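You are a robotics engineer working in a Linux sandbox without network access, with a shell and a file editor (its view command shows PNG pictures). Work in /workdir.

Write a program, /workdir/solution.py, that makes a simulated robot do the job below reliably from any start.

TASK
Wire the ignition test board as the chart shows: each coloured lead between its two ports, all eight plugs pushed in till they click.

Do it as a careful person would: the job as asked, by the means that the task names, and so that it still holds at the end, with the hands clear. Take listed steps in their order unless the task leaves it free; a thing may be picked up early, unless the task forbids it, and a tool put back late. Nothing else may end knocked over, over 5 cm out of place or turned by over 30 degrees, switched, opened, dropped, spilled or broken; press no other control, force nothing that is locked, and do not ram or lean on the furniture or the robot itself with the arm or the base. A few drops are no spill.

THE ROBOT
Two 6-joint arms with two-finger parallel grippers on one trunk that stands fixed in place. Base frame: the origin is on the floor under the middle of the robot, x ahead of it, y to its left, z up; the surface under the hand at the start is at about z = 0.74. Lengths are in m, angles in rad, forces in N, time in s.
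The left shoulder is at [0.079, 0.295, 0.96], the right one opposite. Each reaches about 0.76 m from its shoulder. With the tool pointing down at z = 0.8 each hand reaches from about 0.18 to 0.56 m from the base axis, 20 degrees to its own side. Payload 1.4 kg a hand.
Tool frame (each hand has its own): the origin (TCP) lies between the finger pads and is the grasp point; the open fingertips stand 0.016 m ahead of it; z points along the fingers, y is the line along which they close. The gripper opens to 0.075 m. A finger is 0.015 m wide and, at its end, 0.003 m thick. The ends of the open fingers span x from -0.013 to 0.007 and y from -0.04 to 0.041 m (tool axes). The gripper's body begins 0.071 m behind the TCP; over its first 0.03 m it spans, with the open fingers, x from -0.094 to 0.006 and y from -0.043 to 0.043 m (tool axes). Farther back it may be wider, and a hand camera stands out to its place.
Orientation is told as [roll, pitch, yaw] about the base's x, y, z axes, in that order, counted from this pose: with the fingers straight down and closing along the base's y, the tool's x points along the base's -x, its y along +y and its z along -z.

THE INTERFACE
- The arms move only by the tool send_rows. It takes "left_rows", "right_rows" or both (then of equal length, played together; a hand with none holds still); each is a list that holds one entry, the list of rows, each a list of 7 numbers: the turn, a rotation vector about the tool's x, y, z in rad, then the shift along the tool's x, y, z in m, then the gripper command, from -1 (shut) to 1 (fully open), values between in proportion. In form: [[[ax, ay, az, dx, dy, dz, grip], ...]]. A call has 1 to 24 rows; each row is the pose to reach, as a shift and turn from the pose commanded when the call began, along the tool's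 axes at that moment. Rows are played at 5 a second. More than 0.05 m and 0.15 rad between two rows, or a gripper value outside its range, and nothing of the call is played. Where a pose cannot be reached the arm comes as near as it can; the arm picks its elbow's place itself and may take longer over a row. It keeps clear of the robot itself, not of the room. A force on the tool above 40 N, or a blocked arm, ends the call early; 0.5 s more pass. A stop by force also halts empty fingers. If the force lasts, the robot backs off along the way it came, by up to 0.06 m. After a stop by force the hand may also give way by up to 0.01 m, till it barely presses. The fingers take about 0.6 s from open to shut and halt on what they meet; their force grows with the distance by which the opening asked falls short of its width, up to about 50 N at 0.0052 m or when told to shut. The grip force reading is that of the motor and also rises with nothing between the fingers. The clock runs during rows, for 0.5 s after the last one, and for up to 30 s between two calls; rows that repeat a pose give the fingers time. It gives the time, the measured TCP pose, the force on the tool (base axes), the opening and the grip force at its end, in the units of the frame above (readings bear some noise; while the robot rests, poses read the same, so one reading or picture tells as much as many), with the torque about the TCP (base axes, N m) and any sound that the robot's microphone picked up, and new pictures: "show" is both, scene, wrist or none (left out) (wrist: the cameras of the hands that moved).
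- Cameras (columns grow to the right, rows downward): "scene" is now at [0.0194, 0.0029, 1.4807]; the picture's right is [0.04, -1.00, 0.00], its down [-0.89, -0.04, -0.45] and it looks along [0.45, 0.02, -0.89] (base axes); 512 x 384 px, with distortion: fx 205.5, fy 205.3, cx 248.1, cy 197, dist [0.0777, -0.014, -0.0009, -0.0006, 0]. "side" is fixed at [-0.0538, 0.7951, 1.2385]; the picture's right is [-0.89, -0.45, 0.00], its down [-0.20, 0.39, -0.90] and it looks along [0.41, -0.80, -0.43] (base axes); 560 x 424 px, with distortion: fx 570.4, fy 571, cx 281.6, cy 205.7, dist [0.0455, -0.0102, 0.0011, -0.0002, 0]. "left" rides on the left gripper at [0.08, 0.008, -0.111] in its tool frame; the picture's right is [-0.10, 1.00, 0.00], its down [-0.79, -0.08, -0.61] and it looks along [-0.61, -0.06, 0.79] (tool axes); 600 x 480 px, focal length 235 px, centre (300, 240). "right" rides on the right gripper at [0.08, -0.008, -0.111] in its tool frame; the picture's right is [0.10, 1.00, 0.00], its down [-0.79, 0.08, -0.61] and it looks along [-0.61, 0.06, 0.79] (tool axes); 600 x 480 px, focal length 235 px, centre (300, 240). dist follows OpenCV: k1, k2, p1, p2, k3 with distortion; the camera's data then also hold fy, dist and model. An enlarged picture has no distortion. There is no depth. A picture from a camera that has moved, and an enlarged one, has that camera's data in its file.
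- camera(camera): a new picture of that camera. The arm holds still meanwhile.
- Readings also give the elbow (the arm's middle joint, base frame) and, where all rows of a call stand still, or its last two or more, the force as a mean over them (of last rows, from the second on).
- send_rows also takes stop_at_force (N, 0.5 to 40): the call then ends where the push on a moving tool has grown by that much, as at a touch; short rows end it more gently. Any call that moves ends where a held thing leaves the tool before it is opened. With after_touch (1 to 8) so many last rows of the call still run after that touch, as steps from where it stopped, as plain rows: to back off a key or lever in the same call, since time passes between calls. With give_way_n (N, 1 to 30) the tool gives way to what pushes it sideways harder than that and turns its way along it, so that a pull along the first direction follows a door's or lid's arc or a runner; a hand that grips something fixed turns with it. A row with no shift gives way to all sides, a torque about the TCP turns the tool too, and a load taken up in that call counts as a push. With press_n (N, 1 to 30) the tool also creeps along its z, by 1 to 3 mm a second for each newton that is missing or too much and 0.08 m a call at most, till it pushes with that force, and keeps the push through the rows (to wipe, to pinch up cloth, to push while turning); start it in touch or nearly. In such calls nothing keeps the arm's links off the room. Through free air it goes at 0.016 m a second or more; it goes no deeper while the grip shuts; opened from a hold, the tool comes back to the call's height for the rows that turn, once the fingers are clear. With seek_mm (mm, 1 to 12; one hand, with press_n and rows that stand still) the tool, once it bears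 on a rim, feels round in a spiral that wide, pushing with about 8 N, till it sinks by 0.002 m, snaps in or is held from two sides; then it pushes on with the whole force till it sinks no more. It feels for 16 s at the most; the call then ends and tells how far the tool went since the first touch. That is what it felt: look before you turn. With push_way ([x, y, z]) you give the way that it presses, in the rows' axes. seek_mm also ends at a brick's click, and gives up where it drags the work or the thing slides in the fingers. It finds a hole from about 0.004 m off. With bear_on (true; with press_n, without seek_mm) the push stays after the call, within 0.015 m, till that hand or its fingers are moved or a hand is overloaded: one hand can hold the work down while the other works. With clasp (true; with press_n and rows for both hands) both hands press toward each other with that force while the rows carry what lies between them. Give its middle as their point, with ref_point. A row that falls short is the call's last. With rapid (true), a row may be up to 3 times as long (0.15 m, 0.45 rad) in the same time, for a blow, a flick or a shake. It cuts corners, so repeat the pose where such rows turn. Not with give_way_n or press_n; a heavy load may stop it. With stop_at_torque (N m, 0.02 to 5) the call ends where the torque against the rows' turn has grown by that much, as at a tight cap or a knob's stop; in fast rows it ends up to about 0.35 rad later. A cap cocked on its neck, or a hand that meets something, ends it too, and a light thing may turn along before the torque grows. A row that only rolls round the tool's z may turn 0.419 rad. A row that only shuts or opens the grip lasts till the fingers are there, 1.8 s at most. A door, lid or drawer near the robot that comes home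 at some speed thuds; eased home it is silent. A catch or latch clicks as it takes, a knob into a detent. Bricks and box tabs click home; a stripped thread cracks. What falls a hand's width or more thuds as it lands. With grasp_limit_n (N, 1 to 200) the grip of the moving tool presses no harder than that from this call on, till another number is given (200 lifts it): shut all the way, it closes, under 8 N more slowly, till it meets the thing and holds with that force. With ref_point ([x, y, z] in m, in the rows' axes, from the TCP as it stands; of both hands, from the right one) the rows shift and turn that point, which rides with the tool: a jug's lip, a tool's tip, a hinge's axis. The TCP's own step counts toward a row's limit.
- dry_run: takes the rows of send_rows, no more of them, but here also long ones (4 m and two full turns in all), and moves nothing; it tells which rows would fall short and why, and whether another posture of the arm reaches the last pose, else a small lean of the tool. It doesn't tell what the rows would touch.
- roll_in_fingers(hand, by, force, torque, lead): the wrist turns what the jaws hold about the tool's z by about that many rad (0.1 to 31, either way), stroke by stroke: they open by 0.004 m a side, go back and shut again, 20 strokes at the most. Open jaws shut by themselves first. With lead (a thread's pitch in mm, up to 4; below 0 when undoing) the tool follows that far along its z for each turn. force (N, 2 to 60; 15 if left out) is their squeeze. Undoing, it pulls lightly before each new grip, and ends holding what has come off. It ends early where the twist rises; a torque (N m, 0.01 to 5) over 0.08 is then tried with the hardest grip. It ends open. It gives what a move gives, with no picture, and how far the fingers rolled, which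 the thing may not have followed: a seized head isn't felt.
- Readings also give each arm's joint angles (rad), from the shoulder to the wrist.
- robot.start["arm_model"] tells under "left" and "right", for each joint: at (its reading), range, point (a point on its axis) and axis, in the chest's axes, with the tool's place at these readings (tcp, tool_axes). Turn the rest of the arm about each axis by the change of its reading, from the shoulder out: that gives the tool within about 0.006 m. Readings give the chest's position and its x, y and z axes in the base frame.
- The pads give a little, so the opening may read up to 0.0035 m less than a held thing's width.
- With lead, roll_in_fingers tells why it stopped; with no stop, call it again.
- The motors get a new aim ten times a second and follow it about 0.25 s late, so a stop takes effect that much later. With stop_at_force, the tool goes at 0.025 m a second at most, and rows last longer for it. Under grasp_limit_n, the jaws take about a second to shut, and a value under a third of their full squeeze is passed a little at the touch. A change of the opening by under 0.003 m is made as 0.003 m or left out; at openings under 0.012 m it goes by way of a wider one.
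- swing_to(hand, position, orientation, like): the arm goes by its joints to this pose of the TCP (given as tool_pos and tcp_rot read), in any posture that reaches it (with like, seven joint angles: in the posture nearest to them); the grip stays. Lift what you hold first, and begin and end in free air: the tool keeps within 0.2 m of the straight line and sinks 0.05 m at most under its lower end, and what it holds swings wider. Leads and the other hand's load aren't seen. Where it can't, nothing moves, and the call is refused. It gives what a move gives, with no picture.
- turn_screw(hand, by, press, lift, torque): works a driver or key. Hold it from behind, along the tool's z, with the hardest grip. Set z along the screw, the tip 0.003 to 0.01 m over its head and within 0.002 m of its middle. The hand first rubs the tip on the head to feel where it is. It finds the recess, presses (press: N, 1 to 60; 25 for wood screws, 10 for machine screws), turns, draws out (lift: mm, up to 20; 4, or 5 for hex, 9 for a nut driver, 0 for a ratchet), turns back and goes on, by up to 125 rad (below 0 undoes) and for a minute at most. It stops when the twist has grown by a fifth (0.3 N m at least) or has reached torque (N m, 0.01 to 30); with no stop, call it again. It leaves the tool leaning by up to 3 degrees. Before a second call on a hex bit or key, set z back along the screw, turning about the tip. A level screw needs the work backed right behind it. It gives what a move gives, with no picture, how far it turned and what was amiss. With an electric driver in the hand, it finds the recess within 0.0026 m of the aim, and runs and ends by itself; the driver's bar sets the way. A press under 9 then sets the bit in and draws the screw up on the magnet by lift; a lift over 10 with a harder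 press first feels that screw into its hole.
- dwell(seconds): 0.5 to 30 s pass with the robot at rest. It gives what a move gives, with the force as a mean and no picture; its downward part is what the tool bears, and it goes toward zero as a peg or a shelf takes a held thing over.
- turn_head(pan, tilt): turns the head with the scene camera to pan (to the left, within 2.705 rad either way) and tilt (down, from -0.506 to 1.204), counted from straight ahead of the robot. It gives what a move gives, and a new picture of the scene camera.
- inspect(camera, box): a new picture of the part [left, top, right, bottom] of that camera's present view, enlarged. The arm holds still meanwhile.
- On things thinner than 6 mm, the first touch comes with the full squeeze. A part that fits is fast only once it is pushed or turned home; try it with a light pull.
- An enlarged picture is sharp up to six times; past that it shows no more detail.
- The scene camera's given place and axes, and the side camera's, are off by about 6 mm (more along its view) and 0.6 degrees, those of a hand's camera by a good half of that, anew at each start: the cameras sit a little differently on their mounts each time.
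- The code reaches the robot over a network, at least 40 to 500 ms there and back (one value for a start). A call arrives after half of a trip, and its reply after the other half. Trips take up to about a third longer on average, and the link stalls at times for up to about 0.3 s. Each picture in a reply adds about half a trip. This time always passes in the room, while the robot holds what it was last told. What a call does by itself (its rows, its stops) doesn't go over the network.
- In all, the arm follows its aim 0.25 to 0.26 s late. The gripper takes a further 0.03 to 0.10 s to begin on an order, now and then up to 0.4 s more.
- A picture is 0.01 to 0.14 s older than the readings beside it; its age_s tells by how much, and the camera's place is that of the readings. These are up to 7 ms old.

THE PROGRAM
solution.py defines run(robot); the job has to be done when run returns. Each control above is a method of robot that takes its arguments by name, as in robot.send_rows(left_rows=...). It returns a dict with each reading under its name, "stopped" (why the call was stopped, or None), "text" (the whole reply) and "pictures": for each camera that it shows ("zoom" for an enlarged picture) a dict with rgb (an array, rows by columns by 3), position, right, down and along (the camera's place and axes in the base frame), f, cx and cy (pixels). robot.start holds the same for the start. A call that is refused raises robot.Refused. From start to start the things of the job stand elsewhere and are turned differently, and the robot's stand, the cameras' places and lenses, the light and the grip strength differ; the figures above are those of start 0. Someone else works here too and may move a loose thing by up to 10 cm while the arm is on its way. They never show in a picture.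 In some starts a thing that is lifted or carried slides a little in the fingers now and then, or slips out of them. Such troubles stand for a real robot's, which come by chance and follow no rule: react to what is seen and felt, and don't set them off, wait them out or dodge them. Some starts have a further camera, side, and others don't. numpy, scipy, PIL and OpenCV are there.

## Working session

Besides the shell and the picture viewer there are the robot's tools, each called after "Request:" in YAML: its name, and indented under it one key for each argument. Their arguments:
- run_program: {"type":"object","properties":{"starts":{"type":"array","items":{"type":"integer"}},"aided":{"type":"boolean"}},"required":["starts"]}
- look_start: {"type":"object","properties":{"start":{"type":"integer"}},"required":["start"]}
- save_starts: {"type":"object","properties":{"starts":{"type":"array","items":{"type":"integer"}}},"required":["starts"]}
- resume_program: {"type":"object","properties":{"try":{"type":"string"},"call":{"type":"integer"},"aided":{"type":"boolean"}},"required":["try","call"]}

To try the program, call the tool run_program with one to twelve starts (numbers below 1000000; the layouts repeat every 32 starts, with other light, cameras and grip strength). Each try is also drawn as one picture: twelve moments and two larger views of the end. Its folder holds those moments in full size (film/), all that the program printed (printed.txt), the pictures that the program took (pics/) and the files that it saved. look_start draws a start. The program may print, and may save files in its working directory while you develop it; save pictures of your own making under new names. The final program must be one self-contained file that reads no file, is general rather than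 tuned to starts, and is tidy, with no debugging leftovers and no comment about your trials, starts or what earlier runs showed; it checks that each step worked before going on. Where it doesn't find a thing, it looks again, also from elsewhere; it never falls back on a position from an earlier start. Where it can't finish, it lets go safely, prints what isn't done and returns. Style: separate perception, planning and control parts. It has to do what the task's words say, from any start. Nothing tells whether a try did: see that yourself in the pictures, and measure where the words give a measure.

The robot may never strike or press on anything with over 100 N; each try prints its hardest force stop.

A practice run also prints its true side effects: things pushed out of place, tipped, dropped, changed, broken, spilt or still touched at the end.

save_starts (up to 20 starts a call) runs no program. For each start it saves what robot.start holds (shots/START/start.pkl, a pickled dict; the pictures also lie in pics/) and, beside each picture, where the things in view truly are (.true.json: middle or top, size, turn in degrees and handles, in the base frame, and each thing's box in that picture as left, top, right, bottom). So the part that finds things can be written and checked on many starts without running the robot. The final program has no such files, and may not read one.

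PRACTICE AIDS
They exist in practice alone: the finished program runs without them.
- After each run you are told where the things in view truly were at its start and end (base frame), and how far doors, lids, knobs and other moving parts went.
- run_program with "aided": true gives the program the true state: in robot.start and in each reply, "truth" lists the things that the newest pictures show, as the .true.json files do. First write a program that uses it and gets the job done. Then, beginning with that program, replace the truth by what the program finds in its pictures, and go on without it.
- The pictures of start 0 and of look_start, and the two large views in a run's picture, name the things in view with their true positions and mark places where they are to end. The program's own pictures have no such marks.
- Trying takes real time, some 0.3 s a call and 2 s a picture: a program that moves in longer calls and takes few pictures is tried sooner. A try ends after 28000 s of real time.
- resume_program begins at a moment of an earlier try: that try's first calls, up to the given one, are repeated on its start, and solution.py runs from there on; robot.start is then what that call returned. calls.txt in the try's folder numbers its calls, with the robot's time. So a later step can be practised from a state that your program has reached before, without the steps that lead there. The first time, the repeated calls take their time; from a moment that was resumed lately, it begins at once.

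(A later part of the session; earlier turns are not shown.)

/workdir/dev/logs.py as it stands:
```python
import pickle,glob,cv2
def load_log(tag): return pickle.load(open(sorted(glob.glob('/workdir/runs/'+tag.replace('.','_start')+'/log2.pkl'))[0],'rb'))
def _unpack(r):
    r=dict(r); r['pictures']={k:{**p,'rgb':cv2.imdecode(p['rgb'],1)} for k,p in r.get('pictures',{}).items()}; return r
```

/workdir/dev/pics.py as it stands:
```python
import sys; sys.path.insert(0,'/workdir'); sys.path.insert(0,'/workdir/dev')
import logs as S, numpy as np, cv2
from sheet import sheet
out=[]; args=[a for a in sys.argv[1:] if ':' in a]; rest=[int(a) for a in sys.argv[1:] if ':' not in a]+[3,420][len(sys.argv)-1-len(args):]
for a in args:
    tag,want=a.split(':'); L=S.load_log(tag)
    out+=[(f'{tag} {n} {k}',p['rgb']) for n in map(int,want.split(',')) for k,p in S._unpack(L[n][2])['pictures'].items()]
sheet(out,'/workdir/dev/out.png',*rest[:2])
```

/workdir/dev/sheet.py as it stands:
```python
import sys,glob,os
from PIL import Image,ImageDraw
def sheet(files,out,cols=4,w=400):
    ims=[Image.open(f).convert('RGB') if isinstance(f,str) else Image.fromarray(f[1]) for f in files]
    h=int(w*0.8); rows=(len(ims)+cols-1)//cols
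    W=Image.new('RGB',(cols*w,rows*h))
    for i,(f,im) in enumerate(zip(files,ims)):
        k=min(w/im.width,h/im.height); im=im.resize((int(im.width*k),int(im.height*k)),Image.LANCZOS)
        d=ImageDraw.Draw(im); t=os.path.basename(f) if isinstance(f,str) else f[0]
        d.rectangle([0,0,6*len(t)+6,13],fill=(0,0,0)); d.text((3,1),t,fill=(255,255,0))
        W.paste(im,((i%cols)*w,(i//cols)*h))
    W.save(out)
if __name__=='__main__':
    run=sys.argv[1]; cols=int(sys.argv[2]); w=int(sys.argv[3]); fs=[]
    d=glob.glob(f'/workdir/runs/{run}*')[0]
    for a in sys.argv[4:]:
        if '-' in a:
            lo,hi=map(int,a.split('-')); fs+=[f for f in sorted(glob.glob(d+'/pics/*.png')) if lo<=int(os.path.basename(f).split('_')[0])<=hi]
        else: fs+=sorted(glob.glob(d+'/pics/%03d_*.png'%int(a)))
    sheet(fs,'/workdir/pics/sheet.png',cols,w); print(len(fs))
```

Request:
resume_program:
  try: "041_start30"
  call: 212
  aided: true

```text
start 30: the program ran to its end; ended at 372 s after 78 calls; force stops 0; side effects: ig green lead a is still touched; picture: runs/043_start30/film.png
truly, at the start (base frame, m): red lead middle [0.35, 0.12, 0.742]; red bullet plug middle [0.364, 0.318, 0.746], turned 4.0 degrees; red bullet plug middle [0.336, -0.079, 0.746], turned 175.0 degrees; white lead middle [0.44, 0.177, 0.742]; white bullet plug middle [0.441, 0.336, 0.746], turned 178.0 degrees; white bullet plug middle [0.441, 0.018, 0.746], turned 6.0 degrees; yellow lead middle [0.415, 0.06, 0.742]; yellow bullet plug middle [0.42, 0.259, 0.746], turned 176.0 degrees; yellow bullet plug middle [0.411, -0.139, 0.746], turned 158.0 degrees; green lead middle [0.462, 0.056, 0.742]; green bullet plug middle [0.464, 0.215, 0.746], turned 0.0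 degrees; green bullet plug middle [0.46, -0.103, 0.746], turned 11.0 degrees; thrust washer middle [0.382, 0.4, 0.748], turned 90.0 degrees; blue work t-shirt middle [0.519, -0.357, 0.783], its own corners (two of the hem, then the upper outer ends) [[0.635, -0.391, 0.742], [0.565, -0.249, 0.742], [0.514, -0.279, 0.749], [0.543, -0.399, 0.741]], the middle of its top edge [0.451, -0.253, 0.745], 12% lying open; case dowel middle [0.44, 0.4, 0.754], turned 90.0 degrees; thrust washer middle [0.382, 0.45, 0.748], turned 90.0 degrees
truly, at the end (base frame, m): red lead middle [0.35, 0.12, 0.742]; red bullet plug middle [0.364, 0.318, 0.746], turned 4.0 degrees; red bullet plug middle [0.336, -0.079, 0.746], turned 175.0 degrees; white lead middle [0.541, 0.171, 0.874]; white bullet plug middle [0.533, 0.212, 0.786], turned 178.0 degrees; white bullet plug middle [0.533, 0.141, 0.786], turned -22.0 degrees; yellow lead middle [0.415, 0.06, 0.742]; yellow bullet plug middle [0.42, 0.259, 0.746], turned 174.0 degrees; yellow bullet plug middle [0.411, -0.139, 0.746], turned 177.0 degrees; green lead middle [0.527, -0.025, 0.876]; green bullet plug middle [0.534, -0.081, 0.805], turned -144.0 degrees; green bullet plug middle [0.533, -0.011, 0.786], turned 12.0 degrees; blue work t-shirt middle [0.519, -0.357, 0.783], its own corners (two of the hem, then the upper outer ends) [[0.635, -0.391, 0.742], [0.565, -0.249, 0.742], [0.514, -0.279, 0.749], [0.543, -0.399, 0.741]], the middle of its top edge [0.451, -0.253, 0.745], 12% lying open; shift drum middle [0.5, 0.445, 0.791], turned 90.0 degrees; thrust washer middle [0.382, 0.45, 0.748], turned 90.0 degrees; case dowel middle [0.44, 0.45, 0.754], turned 90.0 degrees
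resuming ('041.30', 212) 0.0008
seated 3 calls 291 setbacks 1 rests 2
```

```bash
cd /workdir; awk '$1>=128 && $1<=175' runs/042_start11/trace.txt | cut -c1-170; python3 dev/tr.py 042.11 128; python3 dev/tr.py 043.30 212;  awk '$1>=212 && $1<=250' runs/043_start30/trace.txt | cut -c1-170
```

```text
128 CHOOSE t=193 right green 5 -5.43 [-45.8 -10.1 -31.5] hd-179 dip17 truth-err[4.1 0.9 -6.2] dip39 lean-20 roll0 c24.3 crowd [0.0, 0.0, 0.0, 0.0, 0.0]
130  loc  err[8.4 -2.0 -7.3][-2.1 1.0 1.3]
131  plug [-50.9 -10.9 -23.0] hd-180 dip38 sh0.84 truth-err[0.0 0.1 0.4] dip39 miss [14.9 1.8 -48.7]
131  replan lean25 roll0 c2.5
133  loc  err[7.3 0.1 -3.4][-1.4 1.0 1.3]
134 plug None 0.32
134  replan lean28 roll-30 c17.2
136  loc  err[5.6 3.3 -6.0][-2.0 1.0 1.3]
137  plug [-50.6 -10.8 -23.7] hd180 dip37 sh0.82 truth-err[0.3 0.2 -0.3] dip39 miss [18.2 -32.8 -52.2]
137  replan lean25 roll0 c2.5
139  loc  err[8.7 -1.1 -3.1][-1.3 1.1 1.0]
140  plug [-50.2 -10.8 -24.0] hd-179 dip31 sh0.77 truth-err[0.3 0.1 0.1] dip39 miss [14.4 1.4 -54.3]
140  replan lean5 roll-0 c8.2
142  plug [-49.7 -11.8 -21.1] hd180 dip38 sh0.88 truth-err[1.2 -0.8 2.2] dip39 miss [-0.7 -2.0 -21.4]
144  plug [-49.8 -12.1 -21.2] hd180 dip38 sh0.88 truth-err[1.1 -1.1 2.2] dip39 miss [-0.4 -0.9 -10.1]
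146  plug [-49.6 -12.1 -21.3] hd179 dip38 sh0.89 truth-err[1.4 -1.1 2.0] dip39 miss [0.1 -0.0 1.5]
146  closein True open26 [0.1 -0.0 -1.5] lean13 given6
147  grip 0.0 0.0103
149  held out11.6 deep7.2 y0.1 lean9.2 yaw-0.3 sh0.82 w10.3 truth-err[2.4 -1.4 1.9] dip38
149 REST [-156.6 29.5 -9.8] [-0.65 0.73 -0.21]
151  loc  err[10.0 -0.3 -4.1][-2.0 1.1 0.9]
153  grip 0.026 0.0264
159 CHOOSE t=266 right green 5 -29.72 [-153.4 22.2 -32.4] hd138 dip17 truth-err[0.9 -0.0 -1.0] dip18 lean33 roll-0 c0.0 crowd [0.0, 0.0, 0.0]
161  loc  err[10.7 0.3 -1.4][-1.4 0.5 0.8]
162  plug [-154.3 21.8 -31.1] hd140 dip18 sh0.79 truth-err[-0.1 -0.5 0.1] dip18 miss [7.3 -2.9 -58.0]
162  replan lean33 roll0 c0.0
164  plug [-153.0 20.6 -31.0] hd139 dip19 sh0.76 truth-err[1.3 -1.8 0.0] dip18 miss [0.3 -4.3 -24.5]
166  plug [-153.2 20.0 -31.5] hd140 dip19 sh0.78 truth-err[1.1 -2.4 -0.4] dip18 miss [-1.0 -0.0 -10.0]
168  plug [-152.7 18.8 -32.8] hd139 dip11 sh0.76 truth-err[1.5 -2.4 -0.9] dip10 miss [-0.8 0.8 0.0]
168  closein True open26 [-0.8 0.8 -0.0] lean26 given5
169  grip 0.0 0.0101
171  held out10.3 deep5.4 y-0.0 lean25.6 yaw0.1 sh0.76 w10.1 truth-err[0.8 -1.6 -0.8] dip9
174  loc tip[-0.8 0.0 32.1] tilt[0.3 -0.4] err[8.1 2.4 -9.9][-2.5 0.5 1.7]
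175  held out10.5 deep5.5 y-0.0 lean27.6 yaw0.5 sh0.85 w10.1 truth-err[1.8 0.4 0.1] dip88
11 128 rg5 (-46,-10)h-179 5/-0:h179d38 @149[12,7,L9] REST(-157,30)
11 159 rg5 (-153,22)h138 33/0:h139d11 @171[10,5,L26] F8>4 F22>8 [10,5,L28] F26>9 [10,5,L27] F28>9 [10,5,L27]
11 204 rg5 (0,-76)h-180 47/0: @215[10,4,L45] * F22>15
11 225 lrA (-187,170)h87 33/-0:h87d0 @238[11,6,L33] F8>4 * F22>14
11 263 lr2 (-119,-3)h-142 33/12:h-149d13 @277[14,4,L31]
30 212 rgD (-53,92)h167 5/-20:h162d33 @226[10,6,L6] REST(-175,-233)
30 234 rgD (-157,-155)h-120 33/0:h-119d8 @246[9,4,L26] F8>-1t3x3 F8>3
212 CHOOSE t=260 right green D -18.45 [-52.8 91.9 -30.8] hd167 dip17 truth-err[3.2 1.1 -4.5] dip34 lean-20 roll-20 c11.4 crowd [0.0, 0.0, 0.0, 0.0, 0.0]
214  loc  err[-9.8 -12.2 -13.3][-3.2 2.7 1.6]
215  plug [-58.0 90.6 -24.1] hd162 dip32 sh0.82 truth-err[-1.2 0.2 0.9] dip34 miss [19.5 -7.4 -50.5]
215  replan lean5 roll-20 c9.3
217  plug [-58.5 89.4 -26.6] hd162 dip31 sh0.84 truth-err[-1.7 -1.1 -1.7] dip34 miss [4.0 -7.1 -25.1]
219  plug [-58.4 88.8 -27.0] hd162 dip32 sh0.83 truth-err[-1.7 -1.7 -2.1] dip34 miss [0.2 -1.3 -24.4]
221  plug [-58.6 88.3 -27.2] hd162 dip32 sh0.83 truth-err[-1.8 -2.2 -2.3] dip34 miss [0.3 0.7 -9.8]
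223  plug [-58.6 87.8 -27.8] hd162 dip33 sh0.90 truth-err[-1.7 -2.6 -2.9] dip34 miss [-0.6 -0.2 1.2]
223  closein True open21 [-0.6 -0.2 -1.2] lean6 given4
224  grip 0.0 0.0101
226  held out10.3 deep5.8 y0.0 lean6.1 yaw0.4 sh0.83 w10.1 truth-err[0.5 0.5 -3.4] dip33
226 REST [-174.7 -233.3 -10.8] [-0.73 -0.65 -0.21]
228  loc  err[-14.2 -9.4 -1.1][-0.2 2.6 1.5]
230  grip 0.026 0.026
234 CHOOSE t=318 right green D -29.82 [-157.0 -154.9 -32.4] hd-120 dip17 truth-err[0.7 -0.8 -1.1] dip16 lean33 roll-0 c0.0 crowd [0.0, 0.0, 0.0, 0.0, 0.0]
236  loc  err[-8.4 -9.1 2.6][-0.8 2.9 0.5]
237  plug [-157.5 -154.5 -30.9] hd-118 dip16 sh0.78 truth-err[0.4 -0.5 0.5] dip16 miss [5.7 -3.9 -54.4]
237  replan lean33 roll0 c0.0
239  plug [-159.1 -154.3 -31.0] hd-118 dip16 sh0.84 truth-err[-1.2 -0.3 0.4] dip16 miss [2.1 1.8 -24.1]
241  plug [-160.2 -153.7 -31.7] hd-118 dip14 sh0.77 truth-err[-2.4 0.3 -0.2] dip15 miss [0.6 1.9 -10.2]
243  plug [-160.5 -152.4 -33.1] hd-119 dip8 sh0.83 truth-err[-3.8 0.5 0.1] dip8 miss [-0.6 0.8 0.6]
243  closein True open26 [-0.6 0.8 -0.6] lean25 given4
244  grip 0.0 0.0101
246  held out9.4 deep4.4 y0.0 lean25.9 yaw0.7 sh0.83 w10.1 truth-err[-0.3 1.2 -0.7] dip6
249  loc tip[0.2 -0.2 31.2] tilt[0.0 0.1] err[-10.4 -6.1 -13.7][-2.7 2.7 1.5]
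250  held out9.6 deep4.4 y0.0 lean25.0 yaw0.6 sh0.80 w10.1 truth-err[0.9 0.0 0.0] dip88
```

```bash
cd /workdir; awk '$1>=175 && $1<=222' runs/042_start11/trace.txt | cut -c1-150;  awk '$1>=250 && $1<=292' runs/043_start30/trace.txt | cut -c1-150
```

```text
175  held out10.5 deep5.5 y-0.0 lean27.6 yaw0.5 sh0.85 w10.1 truth-err[1.8 0.4 0.1] dip88
177  loc tip[3.0 -0.1 6.3] tilt[-0.2 0.2]
179  loc tip[0.7 -0.8 2.8] tilt[-0.3 0.1]
180  held out10.4 deep5.4 y-0.1 lean27.9 yaw0.5 sh0.77 w10.1 truth-err[1.9 -0.4 -0.1] dip86
182  loc tip[-1.0 -0.6 -1.1] tilt[-0.4 -0.2]
183  press 8 slant0.0
184  loc tip[-2.5 -0.3 -4.3] tilt[-0.1 0.2]
185  held out10.4 deep4.8 y0.0 lean27.5 yaw0.3 sh0.69 w10.1 truth-err[2.4 -0.2 -0.3] dip86
187  press 22 slant0.0
188  loc tip[-2.5 -0.3 -8.3] tilt[-1.0 0.2]
189  held out10.4 deep5.0 y-0.0 lean27.9 yaw0.3 sh0.61 w10.1 truth-err[2.6 -0.0 -0.6] dip86
191  press 26 slant0.0
192  loc tip[-2.5 -0.3 -8.7] tilt[-0.5 0.5]
193  held out10.5 deep5.1 y-0.0 lean27.3 yaw0.3 sh0.59 w10.1 truth-err[1.7 0.7 -0.7] dip86
195  press 28 slant0.0
196  loc tip[-1.9 -0.3 -8.7] tilt[-1.1 0.2]
197  held out10.4 deep5.2 y-0.0 lean27.1 yaw0.3 sh0.59 w10.1 truth-err[1.6 0.5 -0.6] dip86
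198  grip 0.021 0.0211
202  stands green 5 1.54 [5.5]
202  stands green 5 1.54 [5.5]
204 CHOOSE t=330 right green 5 -39.72 [0.0 -76.1 17.3] hd-180 dip90 truth-err[0.5 -1.1 -0.5] dip89 lean47 roll0 c0.0 crowd [0.0, 0.0, 0.0]
206  loc  err[7.6 -0.6 -7.0][-2.0 0.9 1.4]
206  replan lean47 roll0 c0.0
208  loc 
210  loc 
212  loc 
212  closein True open26 [-1.0 1.5 -0.4] lean47 given9
213  grip 0.0 0.0101
214  loc tip[-0.5 -0.0 -9.0] tilt[0.0 0.4]
215  held out9.9 deep4.5 y0.1 lean45.2 yaw-0.3 sh0.62 w10.1 truth-err[2.3 -0.1 -0.8] dip89
217 TXT ['heard: snap']
217  press 22 slant0.0
218  loc tip[-1.0 0.0 -15.0] tilt[-2.2 0.6]
219  grip 0.021 0.0211
250  held out9.6 deep4.4 y0.0 lean25.0 yaw0.6 sh0.80 w10.1 truth-err[0.9 0.0 0.0] dip88
252  loc tip[0.0 -0.3 5.4] tilt[-3.0 -1.6]
254  loc tip[-0.9 -0.4 7.0] tilt[0.2 -0.1]
256  loc tip[0.6 0.2 2.6] tilt[-0.2 -0.2]
257  held out9.5 deep4.5 y0.0 lean27.3 yaw0.8 sh0.81 w10.1 truth-err[1.5 -0.1 -0.1] dip89
259  loc tip[2.0 1.0 2.4] tilt[1.9 0.4]
261  loc tip[0.8 0.5 2.5] tilt[1.7 0.3]
262  held out9.6 deep4.0 y0.1 lean27.7 yaw0.8 sh0.81 w10.1 truth-err[3.0 -0.1 -0.6] dip88
264  loc tip[-0.4 -0.3 0.6] tilt[2.1 0.4]
266  loc tip[-1.2 -0.6 -0.1] tilt[2.2 0.4]
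267  press 8 slant0.0
268  loc tip[-3.0 -1.1 1.0] tilt[2.7 0.6]
269  held out9.4 deep4.1 y0.0 lean24.5 yaw0.6 sh0.81 w10.1 truth-err[1.0 0.8 -0.2] dip89
271  loc tip[0.6 1.2 6.1] tilt[-0.1 -0.1]
272  held out9.1 deep3.6 y0.2 lean23.3 yaw0.2 sh0.79 w10.1 truth-err[1.6 -0.4 0.6] dip89
274  loc tip[-0.3 0.7 7.0] tilt[-1.2 -0.6]
276  loc tip[1.1 -0.3 5.2] tilt[-1.3 -0.7]
278  loc tip[2.4 -0.6 2.3] tilt[-1.7 -0.8]
279  held out8.9 deep3.0 y0.1 lean22.7 yaw0.4 sh0.77 w10.1 truth-err[2.0 0.6 0.6] dip89
281  loc tip[0.6 -1.2 0.1] tilt[-2.2 -0.7]
283  loc tip[-0.2 0.2 -0.8] tilt[-2.3 -0.7]
284  press 8 slant0.0
285  loc tip[-1.4 -0.1 -2.8] tilt[-2.0 -0.4]
286  held out8.7 deep2.8 y0.1 lean22.0 yaw0.4 sh0.77 w10.1 truth-err[2.5 0.5 0.3] dip89
288  loc tip[2.7 1.1 3.5] tilt[-2.6 -0.4]
289  held out8.7 deep2.8 y0.2 lean21.4 yaw0.3 sh0.79 w10.1 truth-err[1.8 0.5 0.6] dip89
290 ended
```

```bash
cd /workdir; python3 dev/pics.py 043.30:249,268,285,286 042.11:174,196 3 600; ls runs/043_start30/film
```

```text
00_0s.png
01_27s.png
02_48s.png
03_69s.png
04_88s.png
05_105s.png
06_142s.png
07_169s.png
08_209s.png
09_247s.png
10_327s.png
11_372s.png
```

View /workdir/dev/out.png

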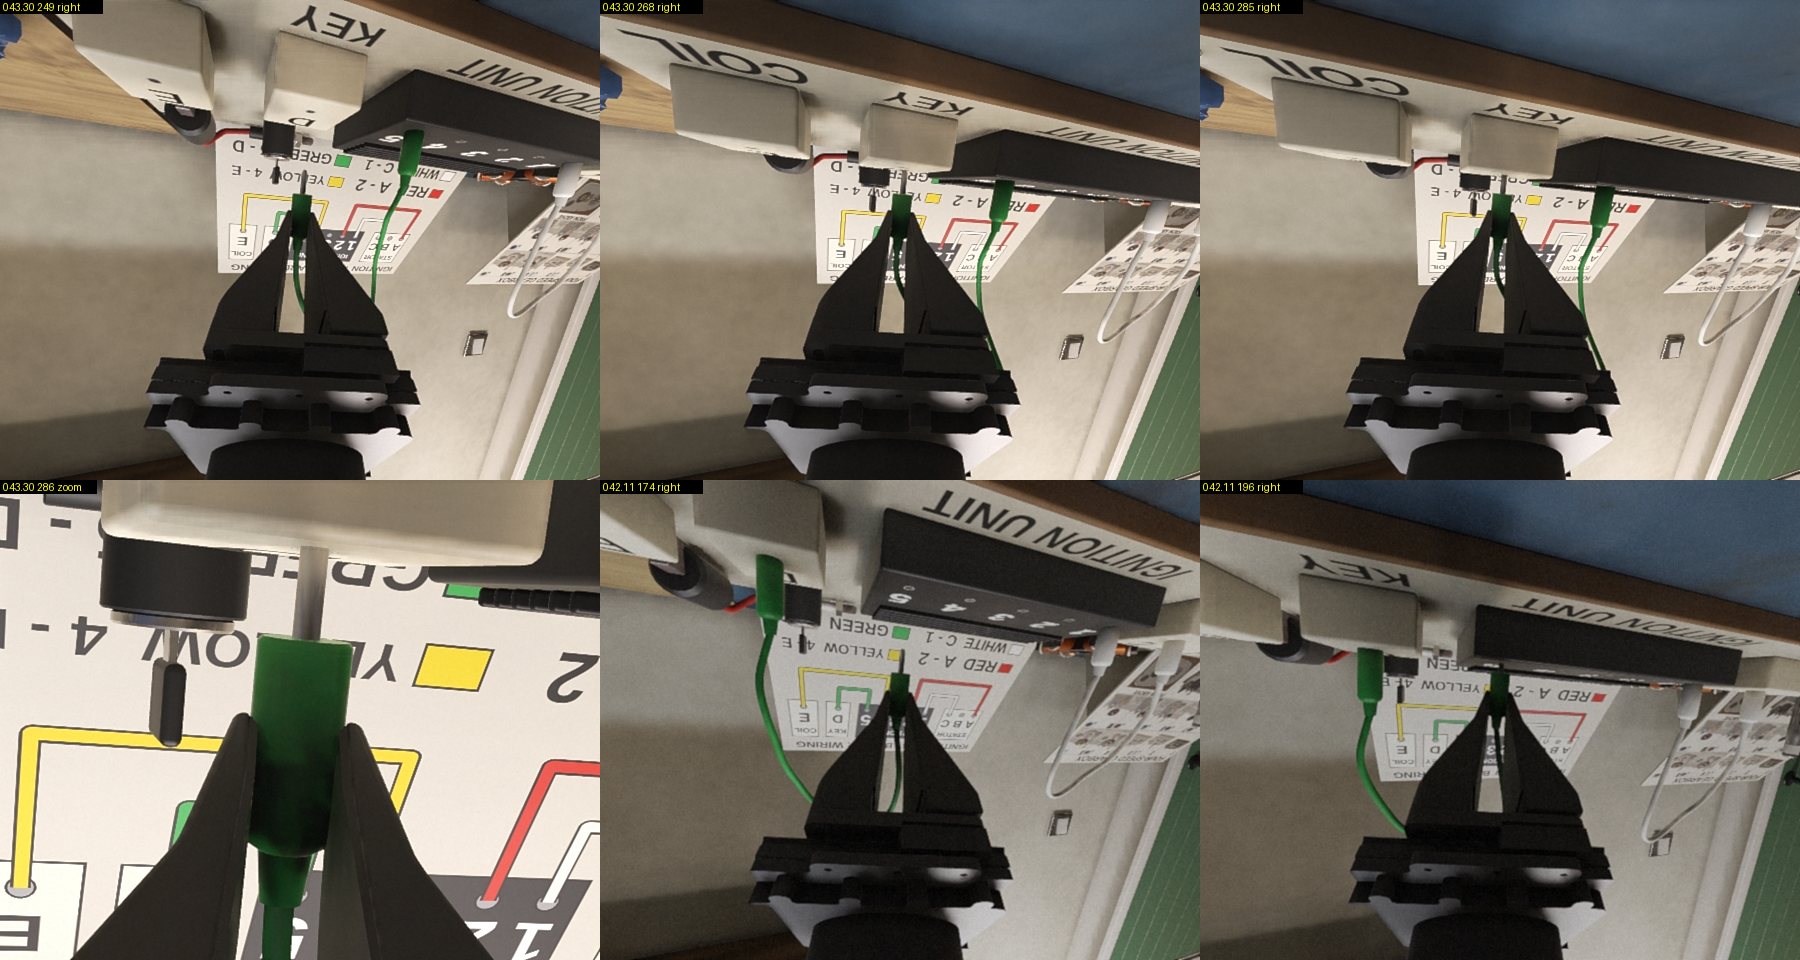

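View /workdir/runs/043_start30/film.png

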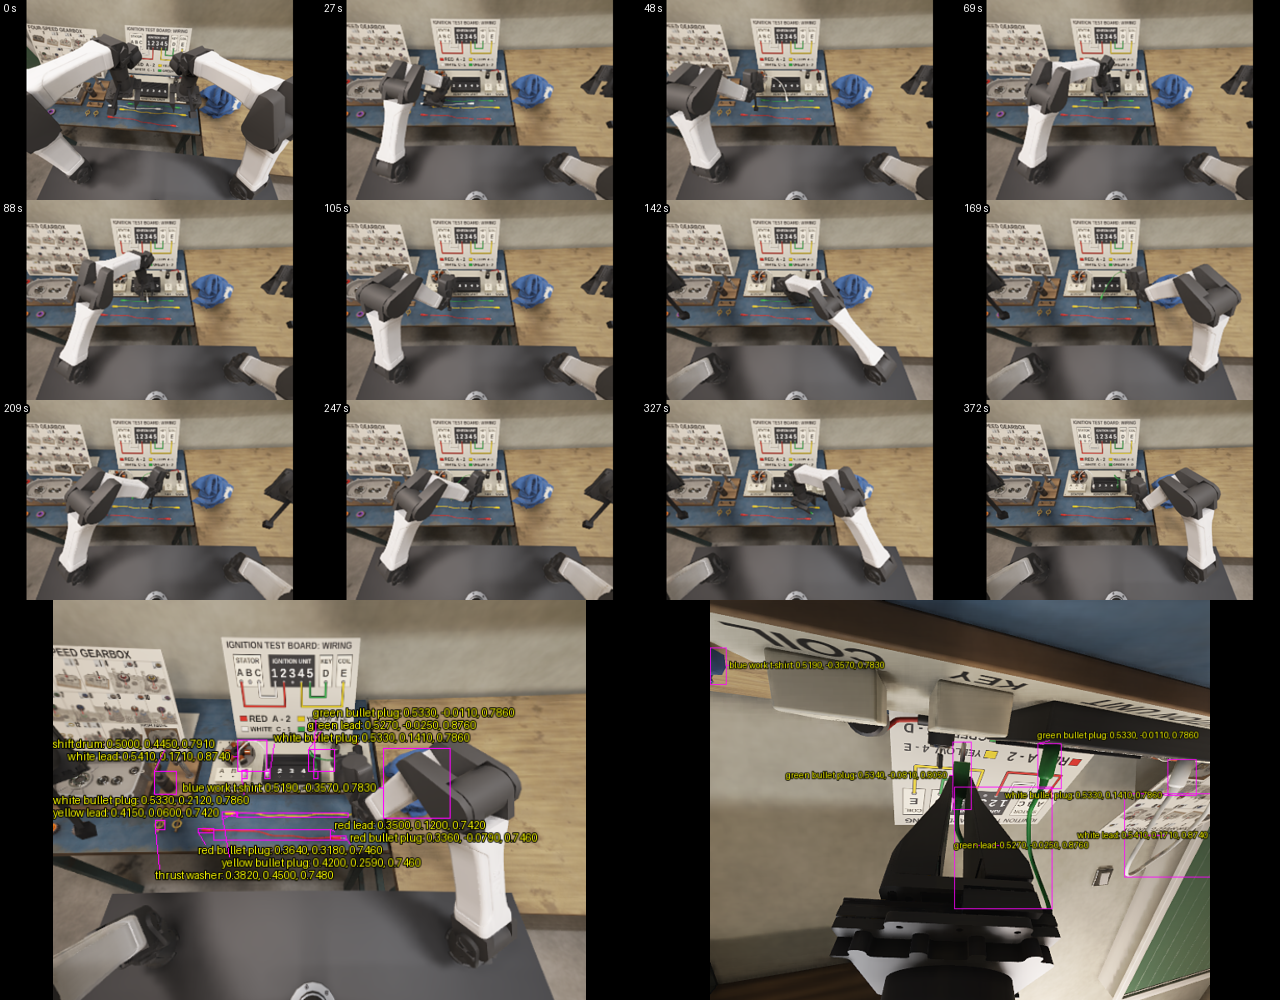

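```bash
cd /workdir; python3 dev/tr.py 041.23 240; python3 dev/tr.py 041.16 40 180;  python3 dev/tr.py 041.21;  awk '$1>=285 && $1<=366' runs/041_start23/trace.txt | grep -v "^... *plug" | cut -c1-170; awk '$1>=55 && $1<=110' runs/041_start16/trace.txt | cut -c1-150
```

```text
23 248 ly4 (-155,-93)h-111 28/-0:h-111d0 @260[11,6,L27] F8>8 * F22>14
23 285 lyE (-106,206)h136 -8/-0:h136d0 @299[11,4,L-9] REST(-156,235)
23 307 lyE (-153,221)h128 noloc 5/0:h130d1 @319[11,6,L11] REST(-182,215)
23 327 lyE (-177,213)h133 noloc 5/-0:h134d1 @339[11,6,L12] REST(-182,215)
23 347 lyE (-177,211)h134 noloc 25/-12:h136d1 @359[12,3,L26] noloc noloc noloc SB:not_recognise_the_board REST(-179,211) F0>7t57x503
23 377 lyE (-166,189)h83 31/-0:h85d-8 @390[12,6,L27] noloc F8>9 * F22>15
16 55 lw1 (-116,16)h178 33/0:h-175d8!(-1,-0,-1,L22) 15/-0:h-176d16 @81[13,7,L20] REST(-156,-27)
16 89 rw1 (-150,-23)h-143 25/-12:h-142d17 @101[11,8,L18] REST(-135,-41)
16 109 lw1 (-138,-39)h-133 33/-0:h-133d20 @121[12,7,L29] F8>5 * F22>14
16 145 rgD (-73,-188)h-92 28/12:h-89d-1 @159[11,4,L30] F8>6 * F22>14
16 179 lg5 (-78,11)h174 15/0:h169d20 @193[13,7,L17] REST(-118,57)
21 10 lwC (-141,203)h87 33/-0:h87d-0 @25[11,6,L33] no24 no24 no24 no24 31:slip
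21 36 rgD (-72,-148)h-91 25/12:h-91d3 @48[10,4,L27] F8>3 * F22>14
21 70 rg5 (-63,50)h145 15/-30:h142d21 @86[11,8,L19] REST(-138,43)
21 94 rg5 (-145,37)h145 33/6:h140d24 @106[11,9,L32] F8>5t3 * F22>14t4
21 132 ryE (-114,-216)h-91 33/-0:h-92d-0 @144[11,6,L33] no24 no24 no24 no24 no24 F8>4 F22>10 [11,5,L31] no26 180:body F26s>9 [11,5,L31] no28 no28 * F24s>13
21 192 ly4 (-70,55)h115 5/-6:h116d6 @204[12,7,L5] REST(-128,64)
21 212 ry4 (-120,62)h120 25/-6:h122d1 @228[11,4,L23] F8>1 F8>0 F8>5 * F22>14
21 278 lwC (-136,224)h95 33/-0:h94d4 @290[10,7,L32] no24 no24 no24 no24 F8>6 * F22>14
21 319 lw1 (-106,-32)h-160 15/30:h-160d17 @331[13,6,L16] REST(-116,-55)
21 339 rw1 (-116,-54)h-138 28/6:h-139d18 @353[11,8,L29] F8>5 * F22>14
21 377 lrA (-181,167)h89 33/0:h91d0 @389[10,6,L34] no24 no24 no24 no24 no24 no18 F8>8t3 no22 * F22s>15t5
21 417 lr2 (-107,-30)h-141 15/6:h-140d8 @437[11,7,L13] REST(-155,-46)
21 445 lr2 (-149,-40)h-133 28/6:h-134d2 @459[13,5,L30] no24 no24 no24 no24 F8>4 * F22>14
285 CHOOSE t=445 left yellow E -21.17 [-106.5 206.4 -35.0] hd136 dip2 truth-err[0.8 0.5 -1.2] dip1 lean-8 roll-0 c8.5 crowd [0.0]
287  loc  err[0.5 8.1 3.9][0.0 -1.8 2.3]
288  replan lean-8 roll-0 c8.5
296  closein True open26 [-0.7 0.4 1.8] lean-8 given20
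297  grip 0.0 0.0101
299  held out11.3 deep3.6 y-0.2 lean-8.6 yaw-0.7 sh0.84 w10.1 truth-err[-0.2 0.4 0.2] dip0
299 REST [-155.8 235.3 -14.4] [-0.49 0.85 -0.22]
301  loc  err[1.3 9.1 3.4][-0.1 -1.6 1.8]
303  grip 0.026 0.0259
307 CHOOSE t=482 left yellow E -25.91 [-153.4 220.7 -34.9] hd128 dip5 truth-err[0.6 0.3 -1.4] dip0 lean25 roll-12 c1.3 crowd [0.0]
309  NOLOC  err[0.1 4.8 2.5][-0.6 -3.3 2.2]
310  replan lean5 roll0 c8.2
316  closein True open26 [0.5 0.6 1.4] lean11 given16
317  grip 0.0 0.0101
319  held out11.3 deep5.6 y-0.1 lean11.3 yaw-0.6 sh0.89 w10.1 truth-err[-2.2 -0.2 1.5] dip0
319 REST [-181.5 214.7 -13.1] [-0.59 0.81 0.01]
321  loc  err[1.6 6.9 3.1][-0.3 -2.1 2.0]
323  grip 0.026 0.0259
327 CHOOSE t=517 left yellow E -25.63 [-177.3 213.3 -35.0] hd133 dip4 truth-err[0.3 0.6 -1.4] dip0 lean25 roll-12 c1.5 crowd [0.0]
329  NOLOC  err[0.4 3.9 1.3][-0.6 -3.3 2.2]
330  replan lean5 roll-0 c8.2
336  closein True open26 [0.5 -0.3 1.3] lean11 given6
337  grip 0.0 0.0101
339  held out11.0 deep5.8 y-0.1 lean12.1 yaw0.1 sh0.84 w10.1 truth-err[-1.2 -1.0 -0.1] dip1
339 REST [-181.5 214.7 -12.9] [-0.59 0.81 0.01]
341  loc  err[1.7 7.3 3.3][-0.3 -2.1 2.0]
343  grip 0.026 0.0259
347 CHOOSE t=552 left yellow E -21.24 [-176.8 211.2 -34.4] hd134 dip1 truth-err[1.7 -0.5 -0.5] dip0 lean25 roll-6 c3.4 crowd [0.0]
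349  NOLOC  err[0.4 4.2 1.8][-0.6 -3.3 2.2]
350  replan lean25 roll-12 c4.8
356  closein True open21 [0.1 0.9 3.9] lean27 given30
357  grip 0.0 0.0104
359  held out11.7 deep3.3 y-0.2 lean26.2 yaw0.0 sh0.89 w10.4 truth-err[-0.7 1.1 2.1] dip0
362  NOLOC tip[0.3 0.1 31.5] tilt[0.2 -0.2] err[1.4 6.4 10.7][-1.9 -1.3 1.3]
364  NOLOC tip[3.0 -0.8 32.4] tilt[-0.6 0.6] err[1.3 6.4 10.7][-1.9 -1.3 1.3]
366  NOLOC tip[3.9 -1.0 37.7] tilt[-0.9 0.9] err[1.2 6.6 10.6][-1.9 -1.3 1.3]
 55 CHOOSE t=66 left white 1 -24.47 [-115.8 16.0 -33.4] hd178 dip16 truth-err[2.1 0.2 -3.0] dip19 lean28 roll-0 c0.4 crowd [0.0, 0.0, 1.0, 0.0, 0.0, 0
 57  loc  err[-3.1 1.4 1.9][1.0 0.6 0.1]
 58  plug [-117.7 15.4 -30.1] hd178 dip20 sh0.81 truth-err[0.2 -0.5 -0.0] dip19 miss [2.4 -1.5 -53.7]
 58  replan lean33 roll0 c0.0
 60  plug [-118.0 15.6 -30.2] hd177 dip17 sh0.84 truth-err[-0.1 0.9 1.1] dip18 miss [4.5 1.1 -24.4]
 62  plug [-121.3 13.2 -31.5] hd180 dip13 sh0.83 truth-err[-0.6 1.2 0.3] dip14 miss [4.6 -1.6 -8.9]
 64  plug [-126.1 10.1 -31.9] hd-176 dip11 sh0.82 truth-err[-0.4 -0.3 0.0] dip13 miss [4.6 -3.6 -8.4]
 66  plug [-129.7 7.4 -30.9] hd-176 dip15 sh0.85 truth-err[-0.8 -0.1 0.7] dip15 miss [2.7 -3.1 -8.6]
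 68  plug [-128.6 8.0 -31.8] hd-175 dip8 sh0.85 truth-err[-0.9 0.5 0.4] dip9 miss [-1.2 -0.3 1.3]
 68  closein False open21 [-1.2 -0.3 -1.3] lean22 given9
 69  replan lean15 roll-0 c8.0
 71  loc  err[-4.8 0.9 1.5][1.1 0.7 -0.1]
 72  plug [-130.2 6.9 -30.4] hd-175 dip19 sh0.83 truth-err[-0.2 0.4 -0.3] dip19 miss [1.7 0.7 -56.3]
 72  replan lean15 roll-0 c8.0
 74  plug [-129.9 6.8 -30.6] hd-175 dip18 sh0.82 truth-err[0.1 0.3 -0.4] dip19 miss [2.1 2.3 -18.2]
 76  plug [-129.9 6.7 -31.0] hd-176 dip16 sh0.82 truth-err[0.0 0.2 -0.6] dip19 miss [1.5 -0.2 -4.9]
 78  plug [-131.0 6.6 -31.6] hd-176 dip16 sh0.81 truth-err[-1.1 0.2 -0.2] dip15 miss [2.5 0.9 1.8]
 78  closein True open26 [2.5 0.9 -1.8] lean23 given13
 79  grip 0.0 0.0103
 81  held out13.4 deep7.4 y-0.2 lean19.9 yaw1.4 sh0.69 w10.3 truth-err[-0.4 -0.8 -0.2] dip15
 81 REST [-155.5 -27.3 -7.2] [-0.67 -0.74 -0.04]
 83  loc  err[-4.5 2.0 -0.7][1.2 0.4 0.2]
 85  grip 0.026 0.0262
 89 CHOOSE t=120 right white 1 -27.53 [-149.5 -23.4 -33.0] hd-143 dip15 truth-err[1.5 0.2 -2.5] dip19 lean25 roll-20 c2.1 crowd [0.0, 0.0, 0.0, 0.0, 0
 91  loc  err[-3.2 -3.8 -2.5][1.2 -0.8 0.4]
 92  plug [-150.3 -23.0 -30.5] hd-143 dip20 sh0.89 truth-err[0.8 0.7 -0.5] dip19 miss [0.3 -3.8 -52.6]
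 92  replan lean25 roll-12 c1.1
 94  plug [-148.9 -22.7 -29.8] hd-142 dip17 sh0.92 truth-err[2.2 0.9 0.5] dip19 miss [0.2 -2.4 -25.0]
 96  plug [-148.8 -22.1 -30.0] hd-142 dip17 sh0.90 truth-err[2.3 1.5 0.3] dip19 miss [-1.1 0.1 -9.8]
 98  plug [-149.7 -21.2 -30.1] hd-142 dip17 sh0.79 truth-err[1.3 2.3 0.2] dip19 miss [-0.5 1.9 2.4]
 98  closein True open21 [-0.5 1.9 -2.4] lean21 given5
 99  grip 0.0 0.0105
101  held out10.8 deep7.6 y0.1 lean18.5 yaw0.4 sh0.86 w10.5 truth-err[1.0 0.4 0.9] dip17
101 REST [-135.2 -40.9 -13.9] [-0.58 -0.80 0.14]
103  loc  err[-4.7 -3.3 -3.3][1.1 -0.6 0.3]
105  grip 0.026 0.0257
109 CHOOSE t=153 left white 1 -27.37 [-138.4 -39.0 -32.0] hd-133 dip19 truth-err[1.4 -0.0 -1.9] dip19 lean33 roll0 c0.0 crowd [0.0, 0.0, 0.0, 0.0, 0.0
```

```bash
cd /workdir; awk '$1>=366 && $1<=416' runs/041_start23/trace.txt | grep -v "^... *plug" | cut -c1-170; python3 dev/pics.py 041.23:309,362,366,393,395,397 3 600; grep -c NOLOC runs/041_*/trace.txt
```

```text
366  NOLOC tip[3.9 -1.0 37.7] tilt[-0.9 0.9] err[1.2 6.6 10.6][-1.9 -1.3 1.3]
367 SETBACK the left hand's camera does not recognise the board
367 REST [-178.7 210.8 -9.7] [-0.55 0.76 0.35]
368  press -0 slant0.0
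371  loc tip[367.6 -343.9 -7.2] tilt[-33.5 46.2] err[2.6 5.0 1.1][-0.1 -2.9 2.0]
373  grip 0.026 0.0263
377 CHOOSE t=611 left yellow E -22.17 [-166.1 189.0 -34.4] hd83 dip6 truth-err[1.1 0.8 -1.0] dip0 lean33 roll0 c0.0 crowd [0.0]
380  loc  err[1.5 5.2 4.0][-0.6 -2.9 2.2]
381  replan lean31 roll-0 c0.1
387  closein True open26 [-0.0 -0.1 -0.2] lean27 given17
388  grip 0.0 0.0101
390  held out12.3 deep5.8 y-0.0 lean26.9 yaw-0.2 sh0.80 w10.1 truth-err[0.9 1.9 2.2] dip-8
393  NOLOC tip[0.0 0.1 30.9] tilt[0.1 -0.3] err[1.4 6.5 10.8][-1.9 -1.3 1.3]
395  loc tip[5.8 3.1 23.5] tilt[-1.1 0.7] err[-3.1 4.1 1.9][-1.5 -0.7 1.3]
396  held out12.2 deep4.3 y-0.2 lean26.6 yaw0.3 sh0.87 w10.1 truth-err[1.7 -0.3 -0.4] dip89
398  loc tip[1.9 -0.0 6.3] tilt[-0.0 -0.2]
400  loc tip[-0.5 0.5 6.2] tilt[0.3 -0.7]
402  loc tip[0.1 -0.1 4.2] tilt[-0.1 -0.4]
403  held out12.3 deep3.8 y-0.2 lean26.0 yaw0.3 sh0.86 w10.1 truth-err[1.7 -0.8 -0.8] dip89
405  loc tip[-0.8 0.1 -2.3] tilt[-0.9 0.2]
406  press 8 slant0.0
407  loc tip[-1.0 0.1 -8.7] tilt[-1.4 -0.1]
408  held out12.3 deep3.8 y-0.2 lean26.2 yaw0.3 sh0.62 w10.1 truth-err[2.0 -0.4 -0.7] dip90
410 TXT ['heard: snap']
410  press 22 slant0.0
411  loc tip[-1.2 0.2 -14.7] tilt[-1.5 -0.2]
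412  grip 0.021 0.0209
416 PRINT All eight plugs have clicked into their ports.
runs/041_start1/trace.txt:0
runs/041_start11/trace.txt:0
runs/041_start16/trace.txt:0
runs/041_start18/trace.txt:0
runs/041_start21/trace.txt:0
runs/041_start23/trace.txt:7
runs/041_start27/trace.txt:0
runs/041_start29/trace.txt:0
runs/041_start30/trace.txt:0
runs/041_start4/trace.txt:0
runs/041_start8/trace.txt:2
runs/041_start9/trace.txt:0
```

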